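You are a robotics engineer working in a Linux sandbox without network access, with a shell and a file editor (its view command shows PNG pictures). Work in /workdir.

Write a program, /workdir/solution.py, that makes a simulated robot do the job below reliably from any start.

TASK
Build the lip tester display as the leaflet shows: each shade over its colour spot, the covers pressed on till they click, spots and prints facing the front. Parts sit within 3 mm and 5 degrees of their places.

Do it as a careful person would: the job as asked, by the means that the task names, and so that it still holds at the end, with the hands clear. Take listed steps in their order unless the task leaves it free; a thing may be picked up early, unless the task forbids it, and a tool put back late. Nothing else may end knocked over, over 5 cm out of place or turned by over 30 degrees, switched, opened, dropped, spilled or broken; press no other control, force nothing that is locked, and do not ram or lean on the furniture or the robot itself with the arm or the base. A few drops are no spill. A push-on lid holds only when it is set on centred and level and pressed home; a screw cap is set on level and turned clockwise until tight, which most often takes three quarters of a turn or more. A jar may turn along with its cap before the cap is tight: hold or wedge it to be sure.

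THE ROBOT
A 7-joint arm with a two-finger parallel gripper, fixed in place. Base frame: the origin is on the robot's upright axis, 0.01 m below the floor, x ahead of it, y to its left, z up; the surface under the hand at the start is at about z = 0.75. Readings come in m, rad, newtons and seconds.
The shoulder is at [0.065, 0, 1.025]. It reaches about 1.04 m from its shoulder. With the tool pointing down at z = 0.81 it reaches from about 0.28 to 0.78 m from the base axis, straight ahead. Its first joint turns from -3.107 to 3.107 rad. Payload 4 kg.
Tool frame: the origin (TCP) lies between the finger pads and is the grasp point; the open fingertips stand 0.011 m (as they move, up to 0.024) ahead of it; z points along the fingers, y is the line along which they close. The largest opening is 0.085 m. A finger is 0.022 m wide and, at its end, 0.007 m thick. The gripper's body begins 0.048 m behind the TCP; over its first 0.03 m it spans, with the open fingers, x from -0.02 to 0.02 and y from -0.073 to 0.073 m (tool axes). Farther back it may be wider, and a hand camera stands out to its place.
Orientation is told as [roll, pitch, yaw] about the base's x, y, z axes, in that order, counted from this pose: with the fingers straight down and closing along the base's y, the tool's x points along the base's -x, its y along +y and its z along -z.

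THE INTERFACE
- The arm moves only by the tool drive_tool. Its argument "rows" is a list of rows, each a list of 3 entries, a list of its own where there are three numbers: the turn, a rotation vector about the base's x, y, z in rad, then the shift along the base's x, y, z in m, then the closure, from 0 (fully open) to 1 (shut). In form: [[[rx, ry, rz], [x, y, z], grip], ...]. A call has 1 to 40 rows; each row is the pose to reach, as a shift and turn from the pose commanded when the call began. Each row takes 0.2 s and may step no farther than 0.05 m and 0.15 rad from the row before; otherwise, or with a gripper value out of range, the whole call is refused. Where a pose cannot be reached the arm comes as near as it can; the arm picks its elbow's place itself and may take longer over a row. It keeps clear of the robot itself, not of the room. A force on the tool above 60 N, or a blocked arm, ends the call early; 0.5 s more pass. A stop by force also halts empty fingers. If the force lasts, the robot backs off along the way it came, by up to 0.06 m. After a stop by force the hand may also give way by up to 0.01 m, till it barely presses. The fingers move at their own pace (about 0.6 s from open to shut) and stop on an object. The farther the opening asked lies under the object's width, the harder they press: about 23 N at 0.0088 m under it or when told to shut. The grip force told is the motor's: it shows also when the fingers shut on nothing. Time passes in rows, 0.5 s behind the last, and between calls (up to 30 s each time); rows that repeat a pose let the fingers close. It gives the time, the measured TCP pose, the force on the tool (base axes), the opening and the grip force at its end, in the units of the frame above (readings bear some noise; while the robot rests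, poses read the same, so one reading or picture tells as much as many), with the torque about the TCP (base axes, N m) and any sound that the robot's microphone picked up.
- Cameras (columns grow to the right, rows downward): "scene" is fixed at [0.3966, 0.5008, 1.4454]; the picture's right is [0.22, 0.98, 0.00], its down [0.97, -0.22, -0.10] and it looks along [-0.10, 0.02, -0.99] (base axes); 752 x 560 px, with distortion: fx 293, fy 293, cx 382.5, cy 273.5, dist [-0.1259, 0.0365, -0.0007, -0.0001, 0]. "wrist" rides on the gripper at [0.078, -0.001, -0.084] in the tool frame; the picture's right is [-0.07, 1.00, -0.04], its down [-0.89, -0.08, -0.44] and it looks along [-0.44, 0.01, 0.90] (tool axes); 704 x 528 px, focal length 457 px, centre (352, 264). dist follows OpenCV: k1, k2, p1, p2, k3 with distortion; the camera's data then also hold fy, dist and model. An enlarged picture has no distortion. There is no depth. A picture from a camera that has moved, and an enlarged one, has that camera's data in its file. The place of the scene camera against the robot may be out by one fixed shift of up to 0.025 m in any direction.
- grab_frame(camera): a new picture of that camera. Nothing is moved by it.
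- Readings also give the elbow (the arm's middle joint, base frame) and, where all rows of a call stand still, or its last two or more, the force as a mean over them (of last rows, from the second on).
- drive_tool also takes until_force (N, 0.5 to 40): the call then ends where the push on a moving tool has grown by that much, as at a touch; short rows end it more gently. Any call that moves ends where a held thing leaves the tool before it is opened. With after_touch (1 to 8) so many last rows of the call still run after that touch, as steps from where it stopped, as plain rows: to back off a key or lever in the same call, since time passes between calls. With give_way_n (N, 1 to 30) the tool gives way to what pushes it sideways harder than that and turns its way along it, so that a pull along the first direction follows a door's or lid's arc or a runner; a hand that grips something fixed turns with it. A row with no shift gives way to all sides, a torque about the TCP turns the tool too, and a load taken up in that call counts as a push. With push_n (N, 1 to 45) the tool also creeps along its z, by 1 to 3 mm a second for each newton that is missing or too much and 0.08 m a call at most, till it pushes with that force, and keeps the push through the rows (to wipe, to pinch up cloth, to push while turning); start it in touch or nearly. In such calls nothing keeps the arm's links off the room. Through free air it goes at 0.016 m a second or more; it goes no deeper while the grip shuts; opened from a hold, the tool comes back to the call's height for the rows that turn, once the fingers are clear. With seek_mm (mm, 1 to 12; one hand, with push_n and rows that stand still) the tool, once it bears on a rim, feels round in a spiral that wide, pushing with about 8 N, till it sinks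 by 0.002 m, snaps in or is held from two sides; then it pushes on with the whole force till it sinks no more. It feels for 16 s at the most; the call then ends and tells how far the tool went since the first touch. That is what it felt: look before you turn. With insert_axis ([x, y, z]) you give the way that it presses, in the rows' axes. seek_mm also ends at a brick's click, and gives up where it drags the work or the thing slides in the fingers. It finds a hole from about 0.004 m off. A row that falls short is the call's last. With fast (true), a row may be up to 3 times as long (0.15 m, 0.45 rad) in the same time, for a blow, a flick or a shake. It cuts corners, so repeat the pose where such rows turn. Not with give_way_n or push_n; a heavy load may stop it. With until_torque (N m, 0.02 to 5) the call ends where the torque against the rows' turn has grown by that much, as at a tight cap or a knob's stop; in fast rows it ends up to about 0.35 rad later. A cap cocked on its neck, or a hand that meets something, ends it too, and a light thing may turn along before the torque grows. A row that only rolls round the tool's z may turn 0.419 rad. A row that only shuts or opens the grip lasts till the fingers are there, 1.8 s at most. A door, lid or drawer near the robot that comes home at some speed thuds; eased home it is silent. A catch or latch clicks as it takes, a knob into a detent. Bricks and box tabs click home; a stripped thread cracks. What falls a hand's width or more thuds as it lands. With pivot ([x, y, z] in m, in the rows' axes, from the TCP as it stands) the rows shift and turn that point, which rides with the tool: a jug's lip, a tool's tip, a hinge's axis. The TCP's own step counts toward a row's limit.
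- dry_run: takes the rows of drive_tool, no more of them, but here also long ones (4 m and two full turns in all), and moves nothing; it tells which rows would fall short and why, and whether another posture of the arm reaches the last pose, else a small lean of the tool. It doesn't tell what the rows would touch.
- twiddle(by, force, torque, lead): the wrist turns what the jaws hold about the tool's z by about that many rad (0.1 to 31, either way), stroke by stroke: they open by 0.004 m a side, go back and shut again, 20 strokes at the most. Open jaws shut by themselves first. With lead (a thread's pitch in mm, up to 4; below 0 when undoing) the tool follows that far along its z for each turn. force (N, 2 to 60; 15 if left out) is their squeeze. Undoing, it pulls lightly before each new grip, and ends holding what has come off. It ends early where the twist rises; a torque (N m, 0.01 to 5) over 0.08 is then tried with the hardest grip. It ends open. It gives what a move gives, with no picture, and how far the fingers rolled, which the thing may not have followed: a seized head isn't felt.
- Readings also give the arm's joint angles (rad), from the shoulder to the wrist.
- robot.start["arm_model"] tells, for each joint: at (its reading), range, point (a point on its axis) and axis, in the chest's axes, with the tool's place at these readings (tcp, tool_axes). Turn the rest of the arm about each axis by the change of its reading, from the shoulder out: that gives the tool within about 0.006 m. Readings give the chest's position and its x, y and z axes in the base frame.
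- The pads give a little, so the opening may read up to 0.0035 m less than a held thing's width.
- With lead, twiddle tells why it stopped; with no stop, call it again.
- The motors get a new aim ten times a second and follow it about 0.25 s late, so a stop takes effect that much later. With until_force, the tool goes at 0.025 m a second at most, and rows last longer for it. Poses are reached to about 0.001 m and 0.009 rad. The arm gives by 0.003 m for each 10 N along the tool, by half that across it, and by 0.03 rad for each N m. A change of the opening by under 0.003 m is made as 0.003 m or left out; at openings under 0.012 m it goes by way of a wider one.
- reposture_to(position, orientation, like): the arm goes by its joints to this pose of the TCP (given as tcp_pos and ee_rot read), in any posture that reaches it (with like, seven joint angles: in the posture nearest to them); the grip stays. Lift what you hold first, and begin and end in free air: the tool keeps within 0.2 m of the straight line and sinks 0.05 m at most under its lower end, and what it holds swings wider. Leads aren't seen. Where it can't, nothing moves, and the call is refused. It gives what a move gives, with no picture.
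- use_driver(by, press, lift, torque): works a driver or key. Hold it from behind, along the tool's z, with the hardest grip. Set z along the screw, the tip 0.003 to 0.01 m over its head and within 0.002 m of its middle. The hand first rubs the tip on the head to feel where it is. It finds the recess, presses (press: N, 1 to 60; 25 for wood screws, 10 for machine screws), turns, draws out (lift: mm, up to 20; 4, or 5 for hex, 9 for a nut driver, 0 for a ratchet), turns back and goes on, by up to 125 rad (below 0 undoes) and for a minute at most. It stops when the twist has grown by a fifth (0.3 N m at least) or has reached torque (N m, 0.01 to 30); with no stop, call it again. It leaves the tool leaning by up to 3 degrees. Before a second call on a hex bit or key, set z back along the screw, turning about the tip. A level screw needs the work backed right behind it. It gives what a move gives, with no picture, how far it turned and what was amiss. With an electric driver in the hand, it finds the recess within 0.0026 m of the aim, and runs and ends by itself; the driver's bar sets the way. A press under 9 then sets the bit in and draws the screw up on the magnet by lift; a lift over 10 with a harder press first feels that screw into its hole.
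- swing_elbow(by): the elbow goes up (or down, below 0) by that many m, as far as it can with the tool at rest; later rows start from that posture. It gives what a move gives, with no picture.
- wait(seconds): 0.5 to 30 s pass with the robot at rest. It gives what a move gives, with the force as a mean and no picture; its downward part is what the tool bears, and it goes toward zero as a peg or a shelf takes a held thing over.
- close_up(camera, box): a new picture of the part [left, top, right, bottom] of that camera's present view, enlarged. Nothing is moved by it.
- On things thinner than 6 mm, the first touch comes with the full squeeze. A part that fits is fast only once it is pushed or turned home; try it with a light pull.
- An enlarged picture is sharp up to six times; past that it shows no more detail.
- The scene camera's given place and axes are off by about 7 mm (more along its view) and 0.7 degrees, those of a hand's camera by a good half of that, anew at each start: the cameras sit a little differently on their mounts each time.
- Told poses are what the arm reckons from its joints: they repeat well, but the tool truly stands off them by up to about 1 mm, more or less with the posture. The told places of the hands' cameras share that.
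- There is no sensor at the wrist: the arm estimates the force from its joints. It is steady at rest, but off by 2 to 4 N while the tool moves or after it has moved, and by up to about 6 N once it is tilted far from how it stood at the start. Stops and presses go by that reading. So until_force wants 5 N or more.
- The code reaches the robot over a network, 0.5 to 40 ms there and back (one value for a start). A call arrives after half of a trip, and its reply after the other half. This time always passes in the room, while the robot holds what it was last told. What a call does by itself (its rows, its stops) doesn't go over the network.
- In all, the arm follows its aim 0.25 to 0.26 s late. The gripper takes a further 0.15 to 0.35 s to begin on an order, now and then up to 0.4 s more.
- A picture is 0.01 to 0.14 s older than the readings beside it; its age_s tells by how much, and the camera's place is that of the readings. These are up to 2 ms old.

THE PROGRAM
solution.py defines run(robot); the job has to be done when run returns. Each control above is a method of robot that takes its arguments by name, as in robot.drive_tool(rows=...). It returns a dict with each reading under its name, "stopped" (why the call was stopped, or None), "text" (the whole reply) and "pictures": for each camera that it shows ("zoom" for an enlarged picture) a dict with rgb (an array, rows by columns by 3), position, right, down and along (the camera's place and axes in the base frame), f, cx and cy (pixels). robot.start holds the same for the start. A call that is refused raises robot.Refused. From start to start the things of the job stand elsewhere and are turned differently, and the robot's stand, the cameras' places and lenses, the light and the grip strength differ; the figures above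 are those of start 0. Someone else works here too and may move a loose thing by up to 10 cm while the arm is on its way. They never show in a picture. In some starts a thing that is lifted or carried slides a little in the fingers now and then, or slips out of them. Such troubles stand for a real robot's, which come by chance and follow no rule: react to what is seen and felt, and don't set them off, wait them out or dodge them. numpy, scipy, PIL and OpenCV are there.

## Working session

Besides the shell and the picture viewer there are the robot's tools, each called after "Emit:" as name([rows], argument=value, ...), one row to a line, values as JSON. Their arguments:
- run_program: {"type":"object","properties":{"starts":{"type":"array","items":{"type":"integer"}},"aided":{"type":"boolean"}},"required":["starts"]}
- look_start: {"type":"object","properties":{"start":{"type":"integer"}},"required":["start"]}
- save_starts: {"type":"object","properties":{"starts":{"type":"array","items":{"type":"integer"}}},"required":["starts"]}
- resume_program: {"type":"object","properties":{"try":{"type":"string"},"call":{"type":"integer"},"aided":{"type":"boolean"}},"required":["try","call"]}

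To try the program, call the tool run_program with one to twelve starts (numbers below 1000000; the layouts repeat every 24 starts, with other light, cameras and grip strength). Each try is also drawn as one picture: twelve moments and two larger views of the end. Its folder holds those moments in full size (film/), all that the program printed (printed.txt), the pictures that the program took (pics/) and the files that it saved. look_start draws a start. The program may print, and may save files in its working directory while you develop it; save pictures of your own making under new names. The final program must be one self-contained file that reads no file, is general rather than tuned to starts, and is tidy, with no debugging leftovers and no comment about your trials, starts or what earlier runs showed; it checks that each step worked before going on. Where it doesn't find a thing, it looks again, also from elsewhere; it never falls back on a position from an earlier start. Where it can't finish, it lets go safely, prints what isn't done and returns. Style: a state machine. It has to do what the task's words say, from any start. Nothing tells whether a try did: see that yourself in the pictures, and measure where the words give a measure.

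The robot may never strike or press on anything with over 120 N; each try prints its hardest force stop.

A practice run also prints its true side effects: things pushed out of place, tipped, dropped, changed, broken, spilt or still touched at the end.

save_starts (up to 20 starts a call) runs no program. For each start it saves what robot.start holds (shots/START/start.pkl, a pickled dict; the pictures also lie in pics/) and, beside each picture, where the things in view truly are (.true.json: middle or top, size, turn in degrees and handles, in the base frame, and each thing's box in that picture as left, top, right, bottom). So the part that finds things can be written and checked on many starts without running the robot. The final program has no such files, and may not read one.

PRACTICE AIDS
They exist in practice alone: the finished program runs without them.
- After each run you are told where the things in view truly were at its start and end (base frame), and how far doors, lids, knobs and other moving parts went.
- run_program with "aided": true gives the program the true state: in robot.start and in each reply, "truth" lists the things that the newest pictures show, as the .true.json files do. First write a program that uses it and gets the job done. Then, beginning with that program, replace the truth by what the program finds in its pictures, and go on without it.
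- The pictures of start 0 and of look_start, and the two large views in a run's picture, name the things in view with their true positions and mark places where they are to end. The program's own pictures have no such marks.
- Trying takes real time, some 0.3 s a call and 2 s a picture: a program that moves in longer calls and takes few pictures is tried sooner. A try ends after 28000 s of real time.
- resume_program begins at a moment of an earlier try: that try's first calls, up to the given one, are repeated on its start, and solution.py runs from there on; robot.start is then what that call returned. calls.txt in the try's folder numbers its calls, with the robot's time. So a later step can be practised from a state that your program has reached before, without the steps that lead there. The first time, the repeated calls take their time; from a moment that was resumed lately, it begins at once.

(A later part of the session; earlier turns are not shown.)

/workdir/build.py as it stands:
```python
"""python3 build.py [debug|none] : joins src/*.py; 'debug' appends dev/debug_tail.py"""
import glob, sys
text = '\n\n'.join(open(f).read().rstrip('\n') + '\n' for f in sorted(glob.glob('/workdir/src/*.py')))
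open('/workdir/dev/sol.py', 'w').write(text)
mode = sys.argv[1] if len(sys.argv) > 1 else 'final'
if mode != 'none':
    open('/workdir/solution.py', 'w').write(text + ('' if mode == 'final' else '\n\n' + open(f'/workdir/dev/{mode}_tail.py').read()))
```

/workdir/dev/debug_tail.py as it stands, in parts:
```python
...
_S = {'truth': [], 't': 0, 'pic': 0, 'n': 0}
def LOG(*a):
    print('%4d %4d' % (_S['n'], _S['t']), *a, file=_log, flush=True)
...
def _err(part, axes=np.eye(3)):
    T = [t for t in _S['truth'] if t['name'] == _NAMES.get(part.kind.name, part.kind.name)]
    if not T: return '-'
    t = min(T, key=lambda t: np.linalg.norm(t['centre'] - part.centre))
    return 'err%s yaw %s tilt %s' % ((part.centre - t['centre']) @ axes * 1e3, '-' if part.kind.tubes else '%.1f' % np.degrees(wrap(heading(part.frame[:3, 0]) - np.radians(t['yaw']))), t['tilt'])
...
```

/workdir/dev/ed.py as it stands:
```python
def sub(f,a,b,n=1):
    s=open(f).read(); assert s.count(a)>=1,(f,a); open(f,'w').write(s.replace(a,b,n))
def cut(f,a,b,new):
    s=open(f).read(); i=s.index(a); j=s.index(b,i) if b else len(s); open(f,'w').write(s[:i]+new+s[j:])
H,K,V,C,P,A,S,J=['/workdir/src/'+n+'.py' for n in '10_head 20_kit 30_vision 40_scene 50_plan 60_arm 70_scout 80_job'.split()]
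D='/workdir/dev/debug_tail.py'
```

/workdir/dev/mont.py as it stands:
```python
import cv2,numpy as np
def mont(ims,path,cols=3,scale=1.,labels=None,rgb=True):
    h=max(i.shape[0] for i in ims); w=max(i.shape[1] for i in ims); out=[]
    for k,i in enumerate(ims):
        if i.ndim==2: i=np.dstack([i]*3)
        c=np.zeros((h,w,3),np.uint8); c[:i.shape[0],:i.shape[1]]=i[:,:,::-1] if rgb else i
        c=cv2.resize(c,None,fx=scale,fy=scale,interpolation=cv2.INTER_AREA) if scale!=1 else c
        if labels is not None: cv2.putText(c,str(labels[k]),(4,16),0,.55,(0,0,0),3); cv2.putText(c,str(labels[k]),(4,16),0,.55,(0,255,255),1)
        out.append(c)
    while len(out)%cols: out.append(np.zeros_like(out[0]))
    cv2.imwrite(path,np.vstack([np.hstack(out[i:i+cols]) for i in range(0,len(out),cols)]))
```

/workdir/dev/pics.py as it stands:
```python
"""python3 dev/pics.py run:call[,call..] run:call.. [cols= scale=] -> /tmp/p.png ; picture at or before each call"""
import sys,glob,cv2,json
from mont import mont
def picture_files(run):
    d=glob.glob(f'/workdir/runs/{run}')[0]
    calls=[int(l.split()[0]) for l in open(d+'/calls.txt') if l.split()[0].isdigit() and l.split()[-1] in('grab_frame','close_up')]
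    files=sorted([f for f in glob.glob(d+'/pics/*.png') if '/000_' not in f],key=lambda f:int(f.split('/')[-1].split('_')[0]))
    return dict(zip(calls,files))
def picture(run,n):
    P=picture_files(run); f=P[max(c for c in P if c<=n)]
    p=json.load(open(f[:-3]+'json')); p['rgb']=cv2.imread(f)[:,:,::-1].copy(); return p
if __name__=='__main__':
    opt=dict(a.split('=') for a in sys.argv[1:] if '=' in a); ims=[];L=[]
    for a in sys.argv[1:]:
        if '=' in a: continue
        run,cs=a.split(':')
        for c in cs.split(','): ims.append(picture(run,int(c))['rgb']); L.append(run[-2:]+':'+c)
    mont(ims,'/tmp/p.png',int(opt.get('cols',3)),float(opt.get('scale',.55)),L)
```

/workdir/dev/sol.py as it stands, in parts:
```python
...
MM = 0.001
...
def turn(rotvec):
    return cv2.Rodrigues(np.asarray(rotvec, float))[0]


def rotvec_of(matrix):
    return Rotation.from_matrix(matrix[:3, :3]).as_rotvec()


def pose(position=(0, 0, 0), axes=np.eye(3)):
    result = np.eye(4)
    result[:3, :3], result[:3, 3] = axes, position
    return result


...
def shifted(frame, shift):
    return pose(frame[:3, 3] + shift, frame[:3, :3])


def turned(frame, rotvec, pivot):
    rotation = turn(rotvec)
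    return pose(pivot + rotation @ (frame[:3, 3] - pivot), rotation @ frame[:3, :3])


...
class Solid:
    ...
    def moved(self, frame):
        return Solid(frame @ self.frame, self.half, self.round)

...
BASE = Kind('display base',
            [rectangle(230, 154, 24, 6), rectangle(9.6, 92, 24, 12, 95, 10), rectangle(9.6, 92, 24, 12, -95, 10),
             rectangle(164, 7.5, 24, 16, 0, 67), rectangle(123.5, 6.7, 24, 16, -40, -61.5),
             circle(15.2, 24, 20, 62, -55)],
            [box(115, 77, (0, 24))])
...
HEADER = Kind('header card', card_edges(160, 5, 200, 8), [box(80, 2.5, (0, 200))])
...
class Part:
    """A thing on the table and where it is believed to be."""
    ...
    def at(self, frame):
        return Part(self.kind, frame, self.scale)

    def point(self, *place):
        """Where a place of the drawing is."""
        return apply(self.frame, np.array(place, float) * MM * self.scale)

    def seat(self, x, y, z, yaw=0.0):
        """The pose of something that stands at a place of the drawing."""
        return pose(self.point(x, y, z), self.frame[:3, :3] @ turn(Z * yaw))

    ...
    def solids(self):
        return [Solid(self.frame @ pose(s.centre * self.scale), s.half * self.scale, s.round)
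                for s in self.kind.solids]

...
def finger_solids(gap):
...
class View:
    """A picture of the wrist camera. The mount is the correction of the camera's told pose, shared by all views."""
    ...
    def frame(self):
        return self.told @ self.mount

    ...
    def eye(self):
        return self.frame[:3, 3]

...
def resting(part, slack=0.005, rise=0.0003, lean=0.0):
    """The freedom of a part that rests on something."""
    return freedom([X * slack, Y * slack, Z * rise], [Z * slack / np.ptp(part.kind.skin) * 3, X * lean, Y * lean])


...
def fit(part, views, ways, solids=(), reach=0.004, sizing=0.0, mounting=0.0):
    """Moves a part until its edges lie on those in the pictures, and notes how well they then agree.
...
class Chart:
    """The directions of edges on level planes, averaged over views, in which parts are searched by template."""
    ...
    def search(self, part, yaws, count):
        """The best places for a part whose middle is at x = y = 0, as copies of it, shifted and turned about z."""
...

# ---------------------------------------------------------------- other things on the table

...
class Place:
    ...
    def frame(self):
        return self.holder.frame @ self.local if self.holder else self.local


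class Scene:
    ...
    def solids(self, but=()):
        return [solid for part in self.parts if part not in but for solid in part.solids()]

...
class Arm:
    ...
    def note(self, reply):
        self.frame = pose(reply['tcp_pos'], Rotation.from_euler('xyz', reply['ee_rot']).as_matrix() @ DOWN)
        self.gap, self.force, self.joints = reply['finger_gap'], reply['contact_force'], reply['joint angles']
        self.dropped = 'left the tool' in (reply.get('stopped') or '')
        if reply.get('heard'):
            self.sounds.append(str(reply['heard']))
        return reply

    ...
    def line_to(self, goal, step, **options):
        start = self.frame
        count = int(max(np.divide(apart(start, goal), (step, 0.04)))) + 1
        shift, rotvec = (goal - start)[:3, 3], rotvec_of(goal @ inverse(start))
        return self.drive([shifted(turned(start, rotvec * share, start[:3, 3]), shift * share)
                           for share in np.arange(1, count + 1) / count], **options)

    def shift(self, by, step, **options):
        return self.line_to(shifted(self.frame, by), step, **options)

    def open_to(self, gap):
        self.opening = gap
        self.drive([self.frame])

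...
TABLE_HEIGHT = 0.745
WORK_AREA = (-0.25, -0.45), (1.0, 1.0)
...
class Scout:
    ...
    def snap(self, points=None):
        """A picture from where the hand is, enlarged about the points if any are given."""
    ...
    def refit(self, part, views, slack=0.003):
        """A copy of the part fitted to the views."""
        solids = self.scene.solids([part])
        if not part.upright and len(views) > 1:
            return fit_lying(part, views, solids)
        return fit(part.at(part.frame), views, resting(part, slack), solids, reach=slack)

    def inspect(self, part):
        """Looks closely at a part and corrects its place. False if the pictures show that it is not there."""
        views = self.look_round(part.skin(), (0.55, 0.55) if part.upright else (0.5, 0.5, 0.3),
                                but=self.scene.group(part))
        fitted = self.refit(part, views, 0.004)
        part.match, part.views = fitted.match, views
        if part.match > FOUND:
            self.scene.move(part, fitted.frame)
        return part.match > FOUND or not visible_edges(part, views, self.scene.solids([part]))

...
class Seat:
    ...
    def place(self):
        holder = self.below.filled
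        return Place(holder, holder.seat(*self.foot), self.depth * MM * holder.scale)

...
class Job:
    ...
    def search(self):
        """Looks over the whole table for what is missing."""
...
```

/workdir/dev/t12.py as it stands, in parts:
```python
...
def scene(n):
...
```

```bash
cd /workdir/dev && python3 - <<'EOF'
from ed import *
sub(C,"# ---------------------------------------------------------------- other things on the table",'''def tipped(part, axis, moves):
    """Copies of a part tipped over the edges of its foot at both ends of an axis, so far that it moves this much."""
    half = part.kind.solids[0].half @ axis
    for side, move in itertools.product((-1, 1), moves):
        rotvec = part.frame[:3, :3] @ np.cross(Z, axis) * side * move / max(2 * half, part.kind.height)
        yield part.at(turned(part.frame, rotvec, part.point(*axis * side * half / MM)))


def fit_standing(part, views, solids, slack):
    """A fitted copy of a standing part. The header may lean in its slot."""
    trials, ways = [part.at(part.frame)], resting(part, slack)
    if part.kind is HEADER:
        trials += tipped(part, Y, (0.004, 0.008, 0.012))
        ways = np.vstack([ways, np.r_[-0.1 * part.frame[:3, 1], part.frame[:3, 0]] * 0.03])
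    return max((fit(trial, views, ways, solids, slack) for trial in trials), key=lambda trial: trial.match)


def fit_askew(part, views, solids):
    """A fitted copy of a part that may be propped up on something."""
    ways = resting(part, 0.003, 0.003, 0.004 / np.ptp(part.kind.skin))
    trials = (trial for axis in (X, Y) for trial in tipped(part, axis, (0.005, 0.01, 0.016, 0.024)))
    return max((fit(trial, views, ways, solids) for trial in trials), key=lambda trial: trial.match)


# ---------------------------------------------------------------- other things on the table''')
sub(S,"        return fit(part.at(part.frame), views, resting(part, slack), solids, reach=slack)","        return fit_standing(part, views, solids, slack)")
sub(S,"        part.match, part.views = fitted.match, views\n",'''        if 0.25 < fitted.match < 0.75 and part.upright and len(views) > 1:
            askew = fit_askew(part, views, self.scene.solids([part]))
            fitted = askew if askew.match > max(0.7, fitted.match + 0.12) else fitted
        part.match, part.views = fitted.match, views
''')
EOF
cat > e2.py <<'EOF'
def report(j, tag):
    part = j.transfer.part; v = j.scout.snap(); nominal = part.at(j.seat.place.frame)
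    s = fit_standing(nominal, [v], j.scene.solids([part]), 0.002); R = nominal.frame[:3, :3]
    LOG(tag, 'fit %.2f' % s.match, 'top', (s.point(0, 0, 200) - nominal.point(0, 0, 200)) @ R * 1e3, 'lean %.1f' % np.degrees(s.axis @ R[:, 1]), 'true-', _err(nominal, R), 'F', j.arm.force,
        'tool', (j.arm.frame - _S['home'])[:3, 3] @ R * 1e3, np.degrees(rotvec_of(j.arm.frame @ inverse(_S['home'])) @ R))
def experiment(j):
    st = j.choose
    while st != j.release: st = st()
    arm = j.arm; f = arm.frame; j.scout.held = None; R = j.seat.place.frame[:3, :3]
    for dy in (0, 0, -1, -2, 1, 2, 0):
        if dy or arm.opening: arm.line_to(shifted(f, R[:, 1] * dy * MM), 0.002); arm.open_to(0); arm.line_to(shifted(f, R[:, 1] * dy * MM), 0.002)
        report(j, 'held %d' % dy); arm.open_to(0.03); report(j, '  open'); arm.note(arm.robot.wait(seconds=6)); report(j, '  later')
EOF
cd .. && python3 resume.py 021_start3 438 dev/e2.py
```

```text
resume 021_start3 438
```

Emit:
resume_program(try="021_start3", call=438, aided=true)

```text
start 3: the program ran to its end; ended at 994 s after 68 calls; force stops 0; side effects: the hand isn't clear of lb header; picture: runs/024_start3/film.png
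truly, at the start (base frame, m): display base middle [0.609, 0.066, 0.744], turned 108.0 degrees; stepped side panel middle [0.625, 0.303, 0.779], turned -179.0 degrees; stepped side panel middle [0.588, 0.303, 0.779], turned -179.0 degrees; lipstick bar middle [0.471, 0.357, 0.741], turned 87.0 degrees; gloss bar middle [0.329, 0.362, 0.741], turned -97.0 degrees; header card middle [0.66, 0.304, 0.833], turned 91.0 degrees; price strip middle [0.552, 0.302, 0.755], turned -89.0 degrees; matt lipstick middle [0.353, -0.12, 0.765], turned -126.0 degrees; matt lipstick middle [0.392, 0.106, 0.765], turned -20.0 degrees; matt lipstick middle [0.383, -0.186, 0.765], turned 44.0 degrees; matt lipstick middle [0.442, 0.132, 0.765], turned -178.0 degrees; sealed lip gloss middle [0.554, -0.25, 0.776], turned -146.0 degrees; sealed lip gloss middle [0.576, -0.173, 0.776], turned -94.0 degrees; sealed lip gloss middle [0.565, -0.211, 0.776], turned 155.0 degrees; sealed lip gloss middle [0.588, -0.134, 0.776], turned -168.0 degrees; wand cup middle [0.667, -0.2, 0.763], turned -91.0 degrees
truly, at the end (base frame, m): display base middle [0.609, 0.066, 0.744], turned 108.0 degrees; stepped side panel middle [0.572, 0.149, 0.782], turned 108.0 degrees; stepped side panel middle [0.629, -0.023, 0.782], turned 108.0 degrees; lipstick bar middle [0.623, 0.071, 0.783], turned 108.0 degrees; gloss bar middle [0.581, 0.057, 0.821], turned 108.0 degrees; header card middle [0.549, 0.045, 0.836], turned 108.0 degrees; price strip middle [0.676, 0.048, 0.758], turned 108.0 degrees; matt lipstick middle [0.642, 0.017, 0.811], turned -107.0 degrees; matt lipstick middle [0.629, 0.053, 0.811], turned 13.0 degrees; matt lipstick middle [0.617, 0.089, 0.811], turned 124.0 degrees; matt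 lipstick middle [0.605, 0.126, 0.811], turned -176.0 degrees; sealed lip gloss middle [0.6, 0.002, 0.856], turned -85.0 degrees; sealed lip gloss middle [0.587, 0.038, 0.856], turned -61.0 degrees; sealed lip gloss middle [0.576, 0.075, 0.856], turned 146.0 degrees; sealed lip gloss middle [0.564, 0.111, 0.856], turned 180.0 degrees; wand cup middle [0.64, 0.139, 0.77], turned -56.0 degrees
```

```bash
cd /workdir && tail -24 runs/024*/log.txt | cut -c10-170
```

```text
   in hand: belief err[-0.6  1.1  0.4] yaw 0.3 tilt 0  
    down [ 0.4  0.9 -0.1] F [0.7, -1.2, 0.1] q [-0.3  0.6 -0.5  1.5  0.2  1.1  1.7]
 held 0 fit 0.89 top [ 0.4 -0.3  0. ] lean -0.1 true- err[ 0.7  0.7 -0.5] yaw -0.6 tilt 0 F [0.7, -1.2, 0.1] tool [ 0.7 -0.7 -0.1] [-0.   0.1  0.2]
   open fit 0.89 top [ 0.4 -7.8 -0. ] lean -2.5 true- err[0.7 3.9 0.5] yaw 0.4 tilt 3 F [1.1, -0.5, 0.7] tool [ 0.7 -0.7 -0.1] [-0.4  0.   0.1]
   later fit 0.89 top [ 0.4 -7.9 -0. ] lean -2.5 true- err[0.7 3.9 0.5] yaw 0.4 tilt 3 F [1.1, -0.4, 0.7] tool [ 0.8 -0.7 -0.1] [-0.4  0.   0.1]
 held 0 fit 0.89 top [ 0.6 -0.5  0. ] lean -0.2 true- err[ 0.7  0.7 -0.5] yaw 0.4 tilt 0 F [0.1, -1.1, 1.2] tool [ 0.7 -0.5 -0.2] [ 0.2  0.2 -0. ]
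   open fit 0.91 top [ 0.6 -7.9 -0. ] lean -2.5 true- err[0.7 3.9 0.5] yaw 0.4 tilt 3 F [0.5, -0.8, 1.1] tool [ 0.7 -0.5 -0.2] [ 0.2  0.1 -0. ]
   later fit 0.91 top [ 0.6 -7.9 -0. ] lean -2.5 true- err[0.7 3.9 0.5] yaw 0.4 tilt 3 F [0.6, -0.7, 1.2] tool [ 0.7 -0.5 -0.2] [ 0.2  0.2 -0. ]
 held -1 fit 0.88 top [ 0.8 -0.7  0. ] lean -0.1 true- err[-0.2  1.1 -0.5] yaw 0.4 tilt 0 F [0.1, 0.4, -0.4] tool [ 0.5 -0.7 -0.2] [-0.2 -0.   0. ]
   open fit 0.91 top [ 0.6  8.4 -0. ] lean 2.8 true- err[ 0.1 -4.3  0.5] yaw 0.4 tilt 3 F [1.9, -1.2, -1.4] tool [ 1.  -1.7 -0.1] [-0.6 -0.2  0.5]
   later fit 0.91 top [ 0.6  8.4 -0.1] lean 2.8 true- err[ 0.1 -4.3  0.5] yaw 0.4 tilt 3 F [1.6, -1.3, -1.3] tool [ 0.8 -1.6 -0.2] [-0.6 -0.2  0.5]
 held -2 fit 0.88 top [ 1.1 -2.6  0.1] lean -0.7 true- err[-0.2  1.1 -0.5] yaw 0.4 tilt 1 F [-0.6, -1.3, 0.5] tool [ 0.5 -2.3  0.1] [0.5 0.2 0. ]
   open fit 0.91 top [ 0.5 -8.  -0. ] lean -2.5 true- err[0.7 3.9 0.5] yaw 0.4 tilt 3 F [0.1, 0.4, 0.1] tool [ 1.2 -3.2  0.5] [-0.4  0.2  0.4]
   later fit 0.91 top [ 0.6 -8.  -0. ] lean -2.5 true- err[0.7 3.9 0.5] yaw 0.4 tilt 3 F [0.0, 0.3, 0.2] tool [ 1.2 -3.3  0.5] [-0.4  0.2  0.4]
 held 1 fit 0.89 top [-0.4 -0.2  0. ] lean -0.1 true- err[ 0.4 -0.2 -0.5] yaw -0.6 tilt 0 F [1.4, 0.3, 1.9] tool [-0.2 -0.4 -0.1] [0.2 0.  0.2]
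   open fit 0.91 top [ 0.6 -2.8  0.1] lean -0.8 true- err[-0.2  1.1 -0.5] yaw 0.4 tilt 1 F [1.0, -1.3, 0.9] tool [ 0.2  0.4 -0.1] [-0.2 -0.1  0.2]
   later fit 0.91 top [ 0.6 -2.8  0.1] lean -0.8 true- err[-0.2  1.1 -0.5] yaw 0.4 tilt 1 F [0.9, -1.3, 0.9] tool [ 0.2  0.4 -0.2] [-0.2 -0.1  0.2]
 held 2 fit 0.88 top [0.6 1.2 0. ] lean 0.4 true- err[ 0.4 -0.2 -0.5] yaw -0.6 tilt 0 F [2.6, 0.0, 1.0] tool [ 0.7  0.9 -0.2] [-0.   0.1  0.2]
   open fit 0.91 top [ 0.1  8.4 -0.1] lean 2.8 true- err[ 0.1 -4.3  0.5] yaw 0.4 tilt 3 F [0.9, 0.3, -0.3] tool [ 0.5  1.6 -0.2] [-0.   0.1  0.2]
   later fit 0.91 top [ 0.1  8.4 -0.1] lean 2.9 true- err[ 0.1 -4.3  0.5] yaw 0.4 tilt 3 F [1.1, 0.2, -0.3] tool [ 0.5  1.5 -0.2] [-0.   0.1  0.2]
 held 0 fit 0.89 top [-0.3 -0.7  0. ] lean -0.2 true- err[ 1.7  0.4 -0.5] yaw -0.6 tilt 0 F [-0.8, -0.4, 0.6] tool [ 0.3 -0.8 -0.2] [ 0.2 -0.   0.1]
   open fit 0.87 top [-0.4  1.   0. ] lean 0.4 true- err[ 1.4 -0.5 -0.5] yaw 0.4 tilt 0 F [0.2, 0.2, 0.6] tool [ 0.5 -0.6 -0.3] [-0.   0.5  0.1]
   later fit 0.91 top [-0.4  0.2  0. ] lean 0.1 true- err[ 1.4 -0.5 -0.5] yaw 0.4 tilt 0 F [0.2, 0.3, 0.7] tool [ 0.5 -0.6 -0.2] [-0.   0.5  0.1]
 NOTE VERDICT all within 2.2 mm
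```

```bash
cd /workdir && python3 - <<'EOF'
s=open('dev/e2.py').read()
s=s.replace("report(j, 'held %d' % dy); arm.open_to(0.03); report(j, '  open'); arm.note(arm.robot.wait(seconds=6)); report(j, '  later')","arm.open_to(0.0085); arm.note(arm.robot.wait(seconds=2)); report(j, 'cage %d %.1f' % (dy, arm.gap * 1e3)); arm.open_to(0.03); arm.note(arm.robot.wait(seconds=2)); report(j, '  later')")
s=s.replace("(0, 0, -1, -2, 1, 2, 0)","(0, 0, -1, -2, 1, 2, 0, 0)")
open('dev/e2.py','w').write(s)
EOF
python3 resume.py 021_start3 438 dev/e2.py
```

```text
resume 021_start3 438
```

Emit:
resume_program(try="021_start3", call=438, aided=true)

```text
start 3: the program ran to its end; ended at 1002 s after 84 calls; force stops 0; side effects: the hand isn't clear of lb header; picture: runs/025_start3/film.png
truly, at the start (base frame, m): display base middle [0.609, 0.066, 0.744], turned 108.0 degrees; stepped side panel middle [0.625, 0.303, 0.779], turned -179.0 degrees; stepped side panel middle [0.588, 0.303, 0.779], turned -179.0 degrees; lipstick bar middle [0.471, 0.357, 0.741], turned 87.0 degrees; gloss bar middle [0.329, 0.362, 0.741], turned -97.0 degrees; header card middle [0.66, 0.304, 0.833], turned 91.0 degrees; price strip middle [0.552, 0.302, 0.755], turned -89.0 degrees; matt lipstick middle [0.353, -0.12, 0.765], turned -126.0 degrees; matt lipstick middle [0.392, 0.106, 0.765], turned -20.0 degrees; matt lipstick middle [0.383, -0.186, 0.765], turned 44.0 degrees; matt lipstick middle [0.442, 0.132, 0.765], turned -178.0 degrees; sealed lip gloss middle [0.554, -0.25, 0.776], turned -146.0 degrees; sealed lip gloss middle [0.576, -0.173, 0.776], turned -94.0 degrees; sealed lip gloss middle [0.565, -0.211, 0.776], turned 155.0 degrees; sealed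 lip gloss middle [0.588, -0.134, 0.776], turned -168.0 degrees; wand cup middle [0.667, -0.2, 0.763], turned -91.0 degrees
truly, at the end (base frame, m): display base middle [0.609, 0.066, 0.744], turned 108.0 degrees; stepped side panel middle [0.572, 0.149, 0.782], turned 108.0 degrees; stepped side panel middle [0.629, -0.023, 0.782], turned 108.0 degrees; lipstick bar middle [0.623, 0.071, 0.783], turned 108.0 degrees; gloss bar middle [0.581, 0.057, 0.821], turned 108.0 degrees; header card middle [0.549, 0.045, 0.836], turned 108.0 degrees; price strip middle [0.676, 0.048, 0.758], turned 108.0 degrees; matt lipstick middle [0.642, 0.017, 0.811], turned -107.0 degrees; matt lipstick middle [0.629, 0.053, 0.811], turned 13.0 degrees; matt lipstick middle [0.617, 0.089, 0.811], turned 124.0 degrees; matt lipstick middle [0.605, 0.126, 0.811], turned -176.0 degrees; sealed lip gloss middle [0.599, 0.002, 0.856], turned -85.0 degrees; sealed lip gloss middle [0.587, 0.038, 0.856], turned -61.0 degrees; sealed lip gloss middle [0.576, 0.075, 0.856], turned 146.0 degrees; sealed lip gloss middle [0.564, 0.111, 0.856], turned 180.0 degrees; wand cup middle [0.64, 0.139, 0.77], turned -56.0 degrees
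```

```bash
cd /workdir && tail -17 runs/025*/log.txt | cut -c10-70
```

```text
 cage 0 8.0 fit 0.90 top [-0.3 -1.6  0. ] lean -0.3 true- err
   later fit 0.89 top [-0.2 -8.1 -0. ] lean -2.5 true- err[0.
 cage 0 8.0 fit 0.89 top [-0.1 -2.6  0.1] lean -0.8 true- err
   later fit 0.91 top [-0.1 -3.   0.1] lean -0.9 true- err[ 1
 cage -1 8.0 fit 0.89 top [-0.2 -2.8  0.1] lean -0.7 true- er
   later fit 0.91 top [-0.2 -2.8  0.1] lean -0.8 true- err[ 1
 cage -2 8.0 fit 0.89 top [-0.5 -1.2  0. ] lean -0.2 true- er
   later fit 0.91 top [-0.5 -8.  -0. ] lean -2.4 true- err[0.
 cage 1 8.0 fit 0.90 top [-0.3  0.3  0. ] lean 0.2 true- err[
   later fit 0.89 top [-0.4 -7.8 -0. ] lean -2.4 true- err[1.
 cage 2 8.0 fit 0.86 top [-0.2  3.6  0. ] lean 1.2 true- err[
   later fit 0.89 top [-0.2  3.8  0. ] lean 1.1 true- err[ 1.
 cage 0 8.0 fit 0.89 top [0.3 0.8 0. ] lean 0.3 true- err[ 0.
   later fit 0.91 top [ 0.3  8.4 -0. ] lean 2.8 true- err[ 0.
 cage 0 8.0 fit 0.90 top [-0.1  0.   0. ] lean 0.1 true- err[
   later fit 0.91 top [-0.1  0.   0. ] lean 0.1 true- err[ 1.
 NOTE VERDICT all within 2.2 mm
```

```bash
cd /workdir && python3 - <<'EOF'
s=open('dev/e2.py').read()
s=s[:s.index("    for dy in")]+'''    def top():
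        nominal = j.transfer.part.at(j.seat.place.frame); s = fit_standing(nominal, [j.scout.snap()], j.scene.solids([j.transfer.part]), 0.002)
        return round((s.point(0, 0, 200) - nominal.point(0, 0, 200)) @ R[:, 1] * 1e3, 1)
    def wait(t): arm.note(arm.robot.wait(seconds=t))
    for mode in 'AAAABBBBCCCC':
        out = []
        if arm.opening: arm.open_to(0.03); arm.line_to(f, 0.005); arm.open_to(0); arm.line_to(f, 0.002)
        arm.open_to(0.0085 if mode != 'C' else 0.0072); out.append(top()); wait(0.7); out.append(top()); wait(5); out.append(top())
        if mode == 'B':
            for g in (0.012, 0.016, 0.02, 0.028): arm.open_to(g); out.append(top())
        else: arm.shift(Z * 0.04, 0.002)
        wait(2); LOG(mode, np.array(out), top())
'''
open('dev/e2.py','w').write(s)
EOF
python3 resume.py 021_start3 438 dev/e2.py
```

```text
resume 021_start3 438
```

Emit:
resume_program(try="021_start3", call=438)

```text
start 3: the program ran to its end; ended at 1164 s after 195 calls; force stops 0; side effects: the hand isn't clear of lb header; picture: runs/026_start3/film.png
truly, at the start (base frame, m): display base middle [0.609, 0.066, 0.744], turned 108.0 degrees; stepped side panel middle [0.625, 0.303, 0.779], turned -179.0 degrees; stepped side panel middle [0.588, 0.303, 0.779], turned -179.0 degrees; lipstick bar middle [0.471, 0.357, 0.741], turned 87.0 degrees; gloss bar middle [0.329, 0.362, 0.741], turned -97.0 degrees; header card middle [0.66, 0.304, 0.833], turned 91.0 degrees; price strip middle [0.552, 0.302, 0.755], turned -89.0 degrees; matt lipstick middle [0.353, -0.12, 0.765], turned -126.0 degrees; matt lipstick middle [0.392, 0.106, 0.765], turned -20.0 degrees; matt lipstick middle [0.383, -0.186, 0.765], turned 44.0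 degrees; matt lipstick middle [0.442, 0.132, 0.765], turned -178.0 degrees; sealed lip gloss middle [0.554, -0.25, 0.776], turned -146.0 degrees; sealed lip gloss middle [0.576, -0.173, 0.776], turned -94.0 degrees; sealed lip gloss middle [0.565, -0.211, 0.776], turned 155.0 degrees; sealed lip gloss middle [0.588, -0.134, 0.776], turned -168.0 degrees; wand cup middle [0.667, -0.2, 0.763], turned -91.0 degrees
truly, at the end (base frame, m): display base middle [0.609, 0.066, 0.744], turned 108.0 degrees; stepped side panel middle [0.572, 0.149, 0.782], turned 108.0 degrees; stepped side panel middle [0.629, -0.023, 0.782], turned 108.0 degrees; lipstick bar middle [0.623, 0.071, 0.783], turned 108.0 degrees; gloss bar middle [0.581, 0.057, 0.821], turned 108.0 degrees; header card middle [0.553, 0.047, 0.835], turned 108.0 degrees; price strip middle [0.676, 0.048, 0.758], turned 108.0 degrees; matt lipstick middle [0.642, 0.017, 0.811], turned -107.0 degrees; matt lipstick middle [0.629, 0.053, 0.811], turned 13.0 degrees; matt lipstick middle [0.617, 0.089, 0.811], turned 124.0 degrees; matt lipstick middle [0.605, 0.126, 0.811], turned -176.0 degrees; sealed lip gloss middle [0.599, 0.002, 0.856], turned -85.0 degrees; sealed lip gloss middle [0.587, 0.038, 0.856], turned -61.0 degrees; sealed lip gloss middle [0.576, 0.075, 0.856], turned 146.0 degrees; sealed lip gloss middle [0.564, 0.111, 0.856], turned 180.0 degrees; wand cup middle [0.64, 0.139, 0.77], turned -56.0 degrees
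```

```bash
cd /workdir && tail -12 runs/026*/log.txt | cut -c10-90
```

```text
 A [-0.7  1.5 -0.5] 0.1
 A [ 0.7 -0.8 -0.6] 8.6
 A [ 0.3 -0.1  0.1] -0.2
 A [-0.6  0.3  0.1] -0.0
 B [-0.3 -0.5  0.2  0.1  0.2  0.1  0.2] 0.2
 B [-0.8  1.1  0.7  3.4  5.4  7.3  7.5] 7.5
 B [1.2 0.5 0.1 0.1 0.1 0.1 0.1] 0.1
 B [-0.7  0.1 -0.2 -3.7 -4.8 -4.8 -4.8] -4.8
 C [-0.5 -0.8  1.4] -8.0
 C [-3. -3. -3.] 0.3
 C [ 0.3 -0.8  0.1] 0.0
 C [ 0.1  1.7 -1.1] -7.9
```

```bash
cd /workdir/dev && export OMP_NUM_THREADS=1 && cat > a.py <<'EOF'
from st import *
from pics import *
for r in ['021_start2','021_start0','020_start1']:
    P=picture_files(r); mount=np.eye(4)
    V=[View(picture(r,c),mount) for c in sorted(P)[1:16]]
    cam=None
    views=V[:11]
    chart, yaws = Chart(views, *WORK_AREA, 0.004), np.radians(np.arange(0, 360, 3))
    base = max((chart.search(Part(BASE, pose(Z * TABLE_HEIGHT), scale), yaws, 1)[0] for scale in (0.94, 0.98, 1.02, 1.06)), key=lambda part: part.match)
    print(r,base.frame[:3,3],base.scale,base.match)
    ways = resting(base, 0.01, 0.01)
    sides = [fit(base.at(base.seat(0, 0, 0, yaw)), views, ways, reach=0.008, sizing=0.03) for yaw in (0, np.pi)]
    for side in sides:
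        mount[:] = np.eye(4); print(' ',side.frame[:3,3],round(side.scale,3),round(side.match,2))
        for reach in (0.012, 0.003,.008,.003):
            fit(side, V, ways, reach=reach, sizing=0.03, mounting=1); print('    ',side.frame[:3,3],round(side.scale,3),round(side.match,2),mount[:3,3],rotvec_of(mount))
EOF
python3 a.py
```

```text
021_start2 [0.438 0.402 0.745] 1.06 0.5710856914520264
  [0.441 0.405 0.742] 1.045 0.35
     [0.437 0.402 0.732] 1.048 0.88 [-0.004 -0.002 -0.008] [-0.003 -0.002 -0.005]
     [0.437 0.403 0.733] 1.048 0.89 [-0.005 -0.003 -0.008] [-0.004 -0.001 -0.005]
     [0.437 0.403 0.733] 1.048 0.89 [-0.005 -0.003 -0.008] [-0.004 -0.001 -0.005]
     [0.437 0.403 0.733] 1.048 0.89 [-0.005 -0.003 -0.008] [-0.004 -0.001 -0.005]
  [0.44  0.405 0.743] 1.047 0.33
     [0.437 0.402 0.733] 1.048 0.65 [-0.004 -0.002 -0.008] [-0.004 -0.001 -0.005]
     [0.437 0.403 0.733] 1.049 0.67 [-0.005 -0.003 -0.008] [-0.005 -0.001 -0.005]
     [0.437 0.403 0.733] 1.049 0.67 [-0.005 -0.003 -0.008] [-0.005 -0.001 -0.005]
     [0.437 0.403 0.733] 1.049 0.66 [-0.005 -0.003 -0.008] [-0.005 -0.001 -0.005]
021_start0 [0.506 0.434 0.745] 1.06 0.6619113087654114
  [0.507 0.433 0.749] 1.041 0.75
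     [0.509 0.435 0.749] 1.047 0.79 [-0.    -0.002 -0.001] [0.002 0.001 0.   ]
     [0.509 0.435 0.749] 1.047 0.79 [-0.001 -0.002 -0.001] [0.002 0.001 0.   ]
     [0.509 0.435 0.749] 1.047 0.79 [-0.001 -0.003 -0.001] [0.002 0.001 0.   ]
     [0.509 0.435 0.749] 1.047 0.79 [-0.001 -0.003 -0.001] [0.002 0.001 0.   ]
  [0.507 0.433 0.749] 1.041 0.61
     [0.509 0.435 0.749] 1.046 0.66 [-0.001 -0.002 -0.001] [ 0.002  0.001 -0.   ]
     [0.509 0.435 0.749] 1.047 0.65 [-0.001 -0.002 -0.001] [ 0.002  0.001 -0.   ]
     [0.509 0.435 0.749] 1.047 0.65 [-0.001 -0.002 -0.001] [ 0.002  0.001 -0.   ]
     [0.509 0.435 0.749] 1.047 0.65 [-0.001 -0.002 -0.001] [ 0.002  0.001 -0.   ]
020_start1 [0.47  0.458 0.745] 1.06 0.6500440835952759
  [0.468 0.458 0.742] 1.062 0.36
     [0.464 0.455 0.743] 1.075 0.81 [-0.003  0.002 -0.001] [-0.006 -0.003  0.002]
     [0.464 0.455 0.743] 1.075 0.81 [-0.003  0.002 -0.001] [-0.006 -0.003  0.002]
     [0.464 0.455 0.743] 1.076 0.81 [-0.003  0.002 -0.001] [-0.006 -0.003  0.002]
     [0.464 0.455 0.743] 1.076 0.81 [-0.003  0.002 -0.001] [-0.006 -0.003  0.002]
  [0.467 0.459 0.742] 1.061 0.29
     [0.469 0.463 0.735] 1.078 0.42 [-0.002 -0.005  0.003] [-0.002  0.     0.002]
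     [0.469 0.463 0.735] 1.078 0.42 [-0.003 -0.006  0.003] [-0.003  0.001  0.001]
     [0.469 0.464 0.735] 1.078 0.43 [-0.004 -0.006  0.004] [-0.003  0.002  0.001]
     [0.469 0.464 0.735] 1.078 0.43 [-0.004 -0.007  0.004] [-0.003  0.003  0.   ]
```

```bash
cd /workdir/dev && export OMP_NUM_THREADS=1 && cat > a.py <<'EOF'
from st import *
from pics import *
cam=pose([0.078, -0.001, -0.084],turn(rotvec_of(np.array([[-0.07, 1.00, -0.04],[-0.89, -0.08, -0.44],[-0.44, 0.01, 0.90]]).T)))
for r in ['021_start2']:
    P=picture_files(r); mount=np.eye(4)
    V=[View(picture(r,c),mount) for c in sorted(P)[1:16]]
    for v in V: v.blockers=[s.moved(v.told@inverse(cam)) for s in finger_solids(.085)]
    views=V[:11]
    chart, yaws = Chart(views, *WORK_AREA, 0.004), np.radians(np.arange(0, 360, 3))
    for scale in (0.94, 0.98, 1.02, 1.06):
      base=chart.search(Part(BASE, pose(Z * TABLE_HEIGHT), scale), yaws, 1)[0]; mount[:]=np.eye(4)
      ways = resting(base, 0.01, 0.01)
      sides = [fit(base.at(base.seat(0, 0, 0, yaw)), views, ways, reach=0.008, sizing=0.03) for yaw in (0, np.pi)]
      o=[]
      for side in sides:
        mount[:] = np.eye(4)
        o.append([round(float(fit(side, V, ways, reach=reach, sizing=0.03, mounting=1).match),2) for reach in (0.012, 0.003,.016,.003)])
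      print(scale,round(base.match,3),o); mount[:]=np.eye(4)
EOF
python3 a.py
```

```text
0.94 0.508 [[0.35, 0.36, 0.38, 0.39], [0.31, 0.34, 0.34, 0.34]]
0.98 0.569 [[0.91, 0.91, 0.91, 0.91], [0.38, 0.4, 0.61, 0.67]]
1.02 0.588 [[0.91, 0.91, 0.91, 0.91], [0.41, 0.42, 0.67, 0.67]]
1.06 0.6 [[0.91, 0.91, 0.91, 0.91], [0.32, 0.33, 0.48, 0.47]]
```

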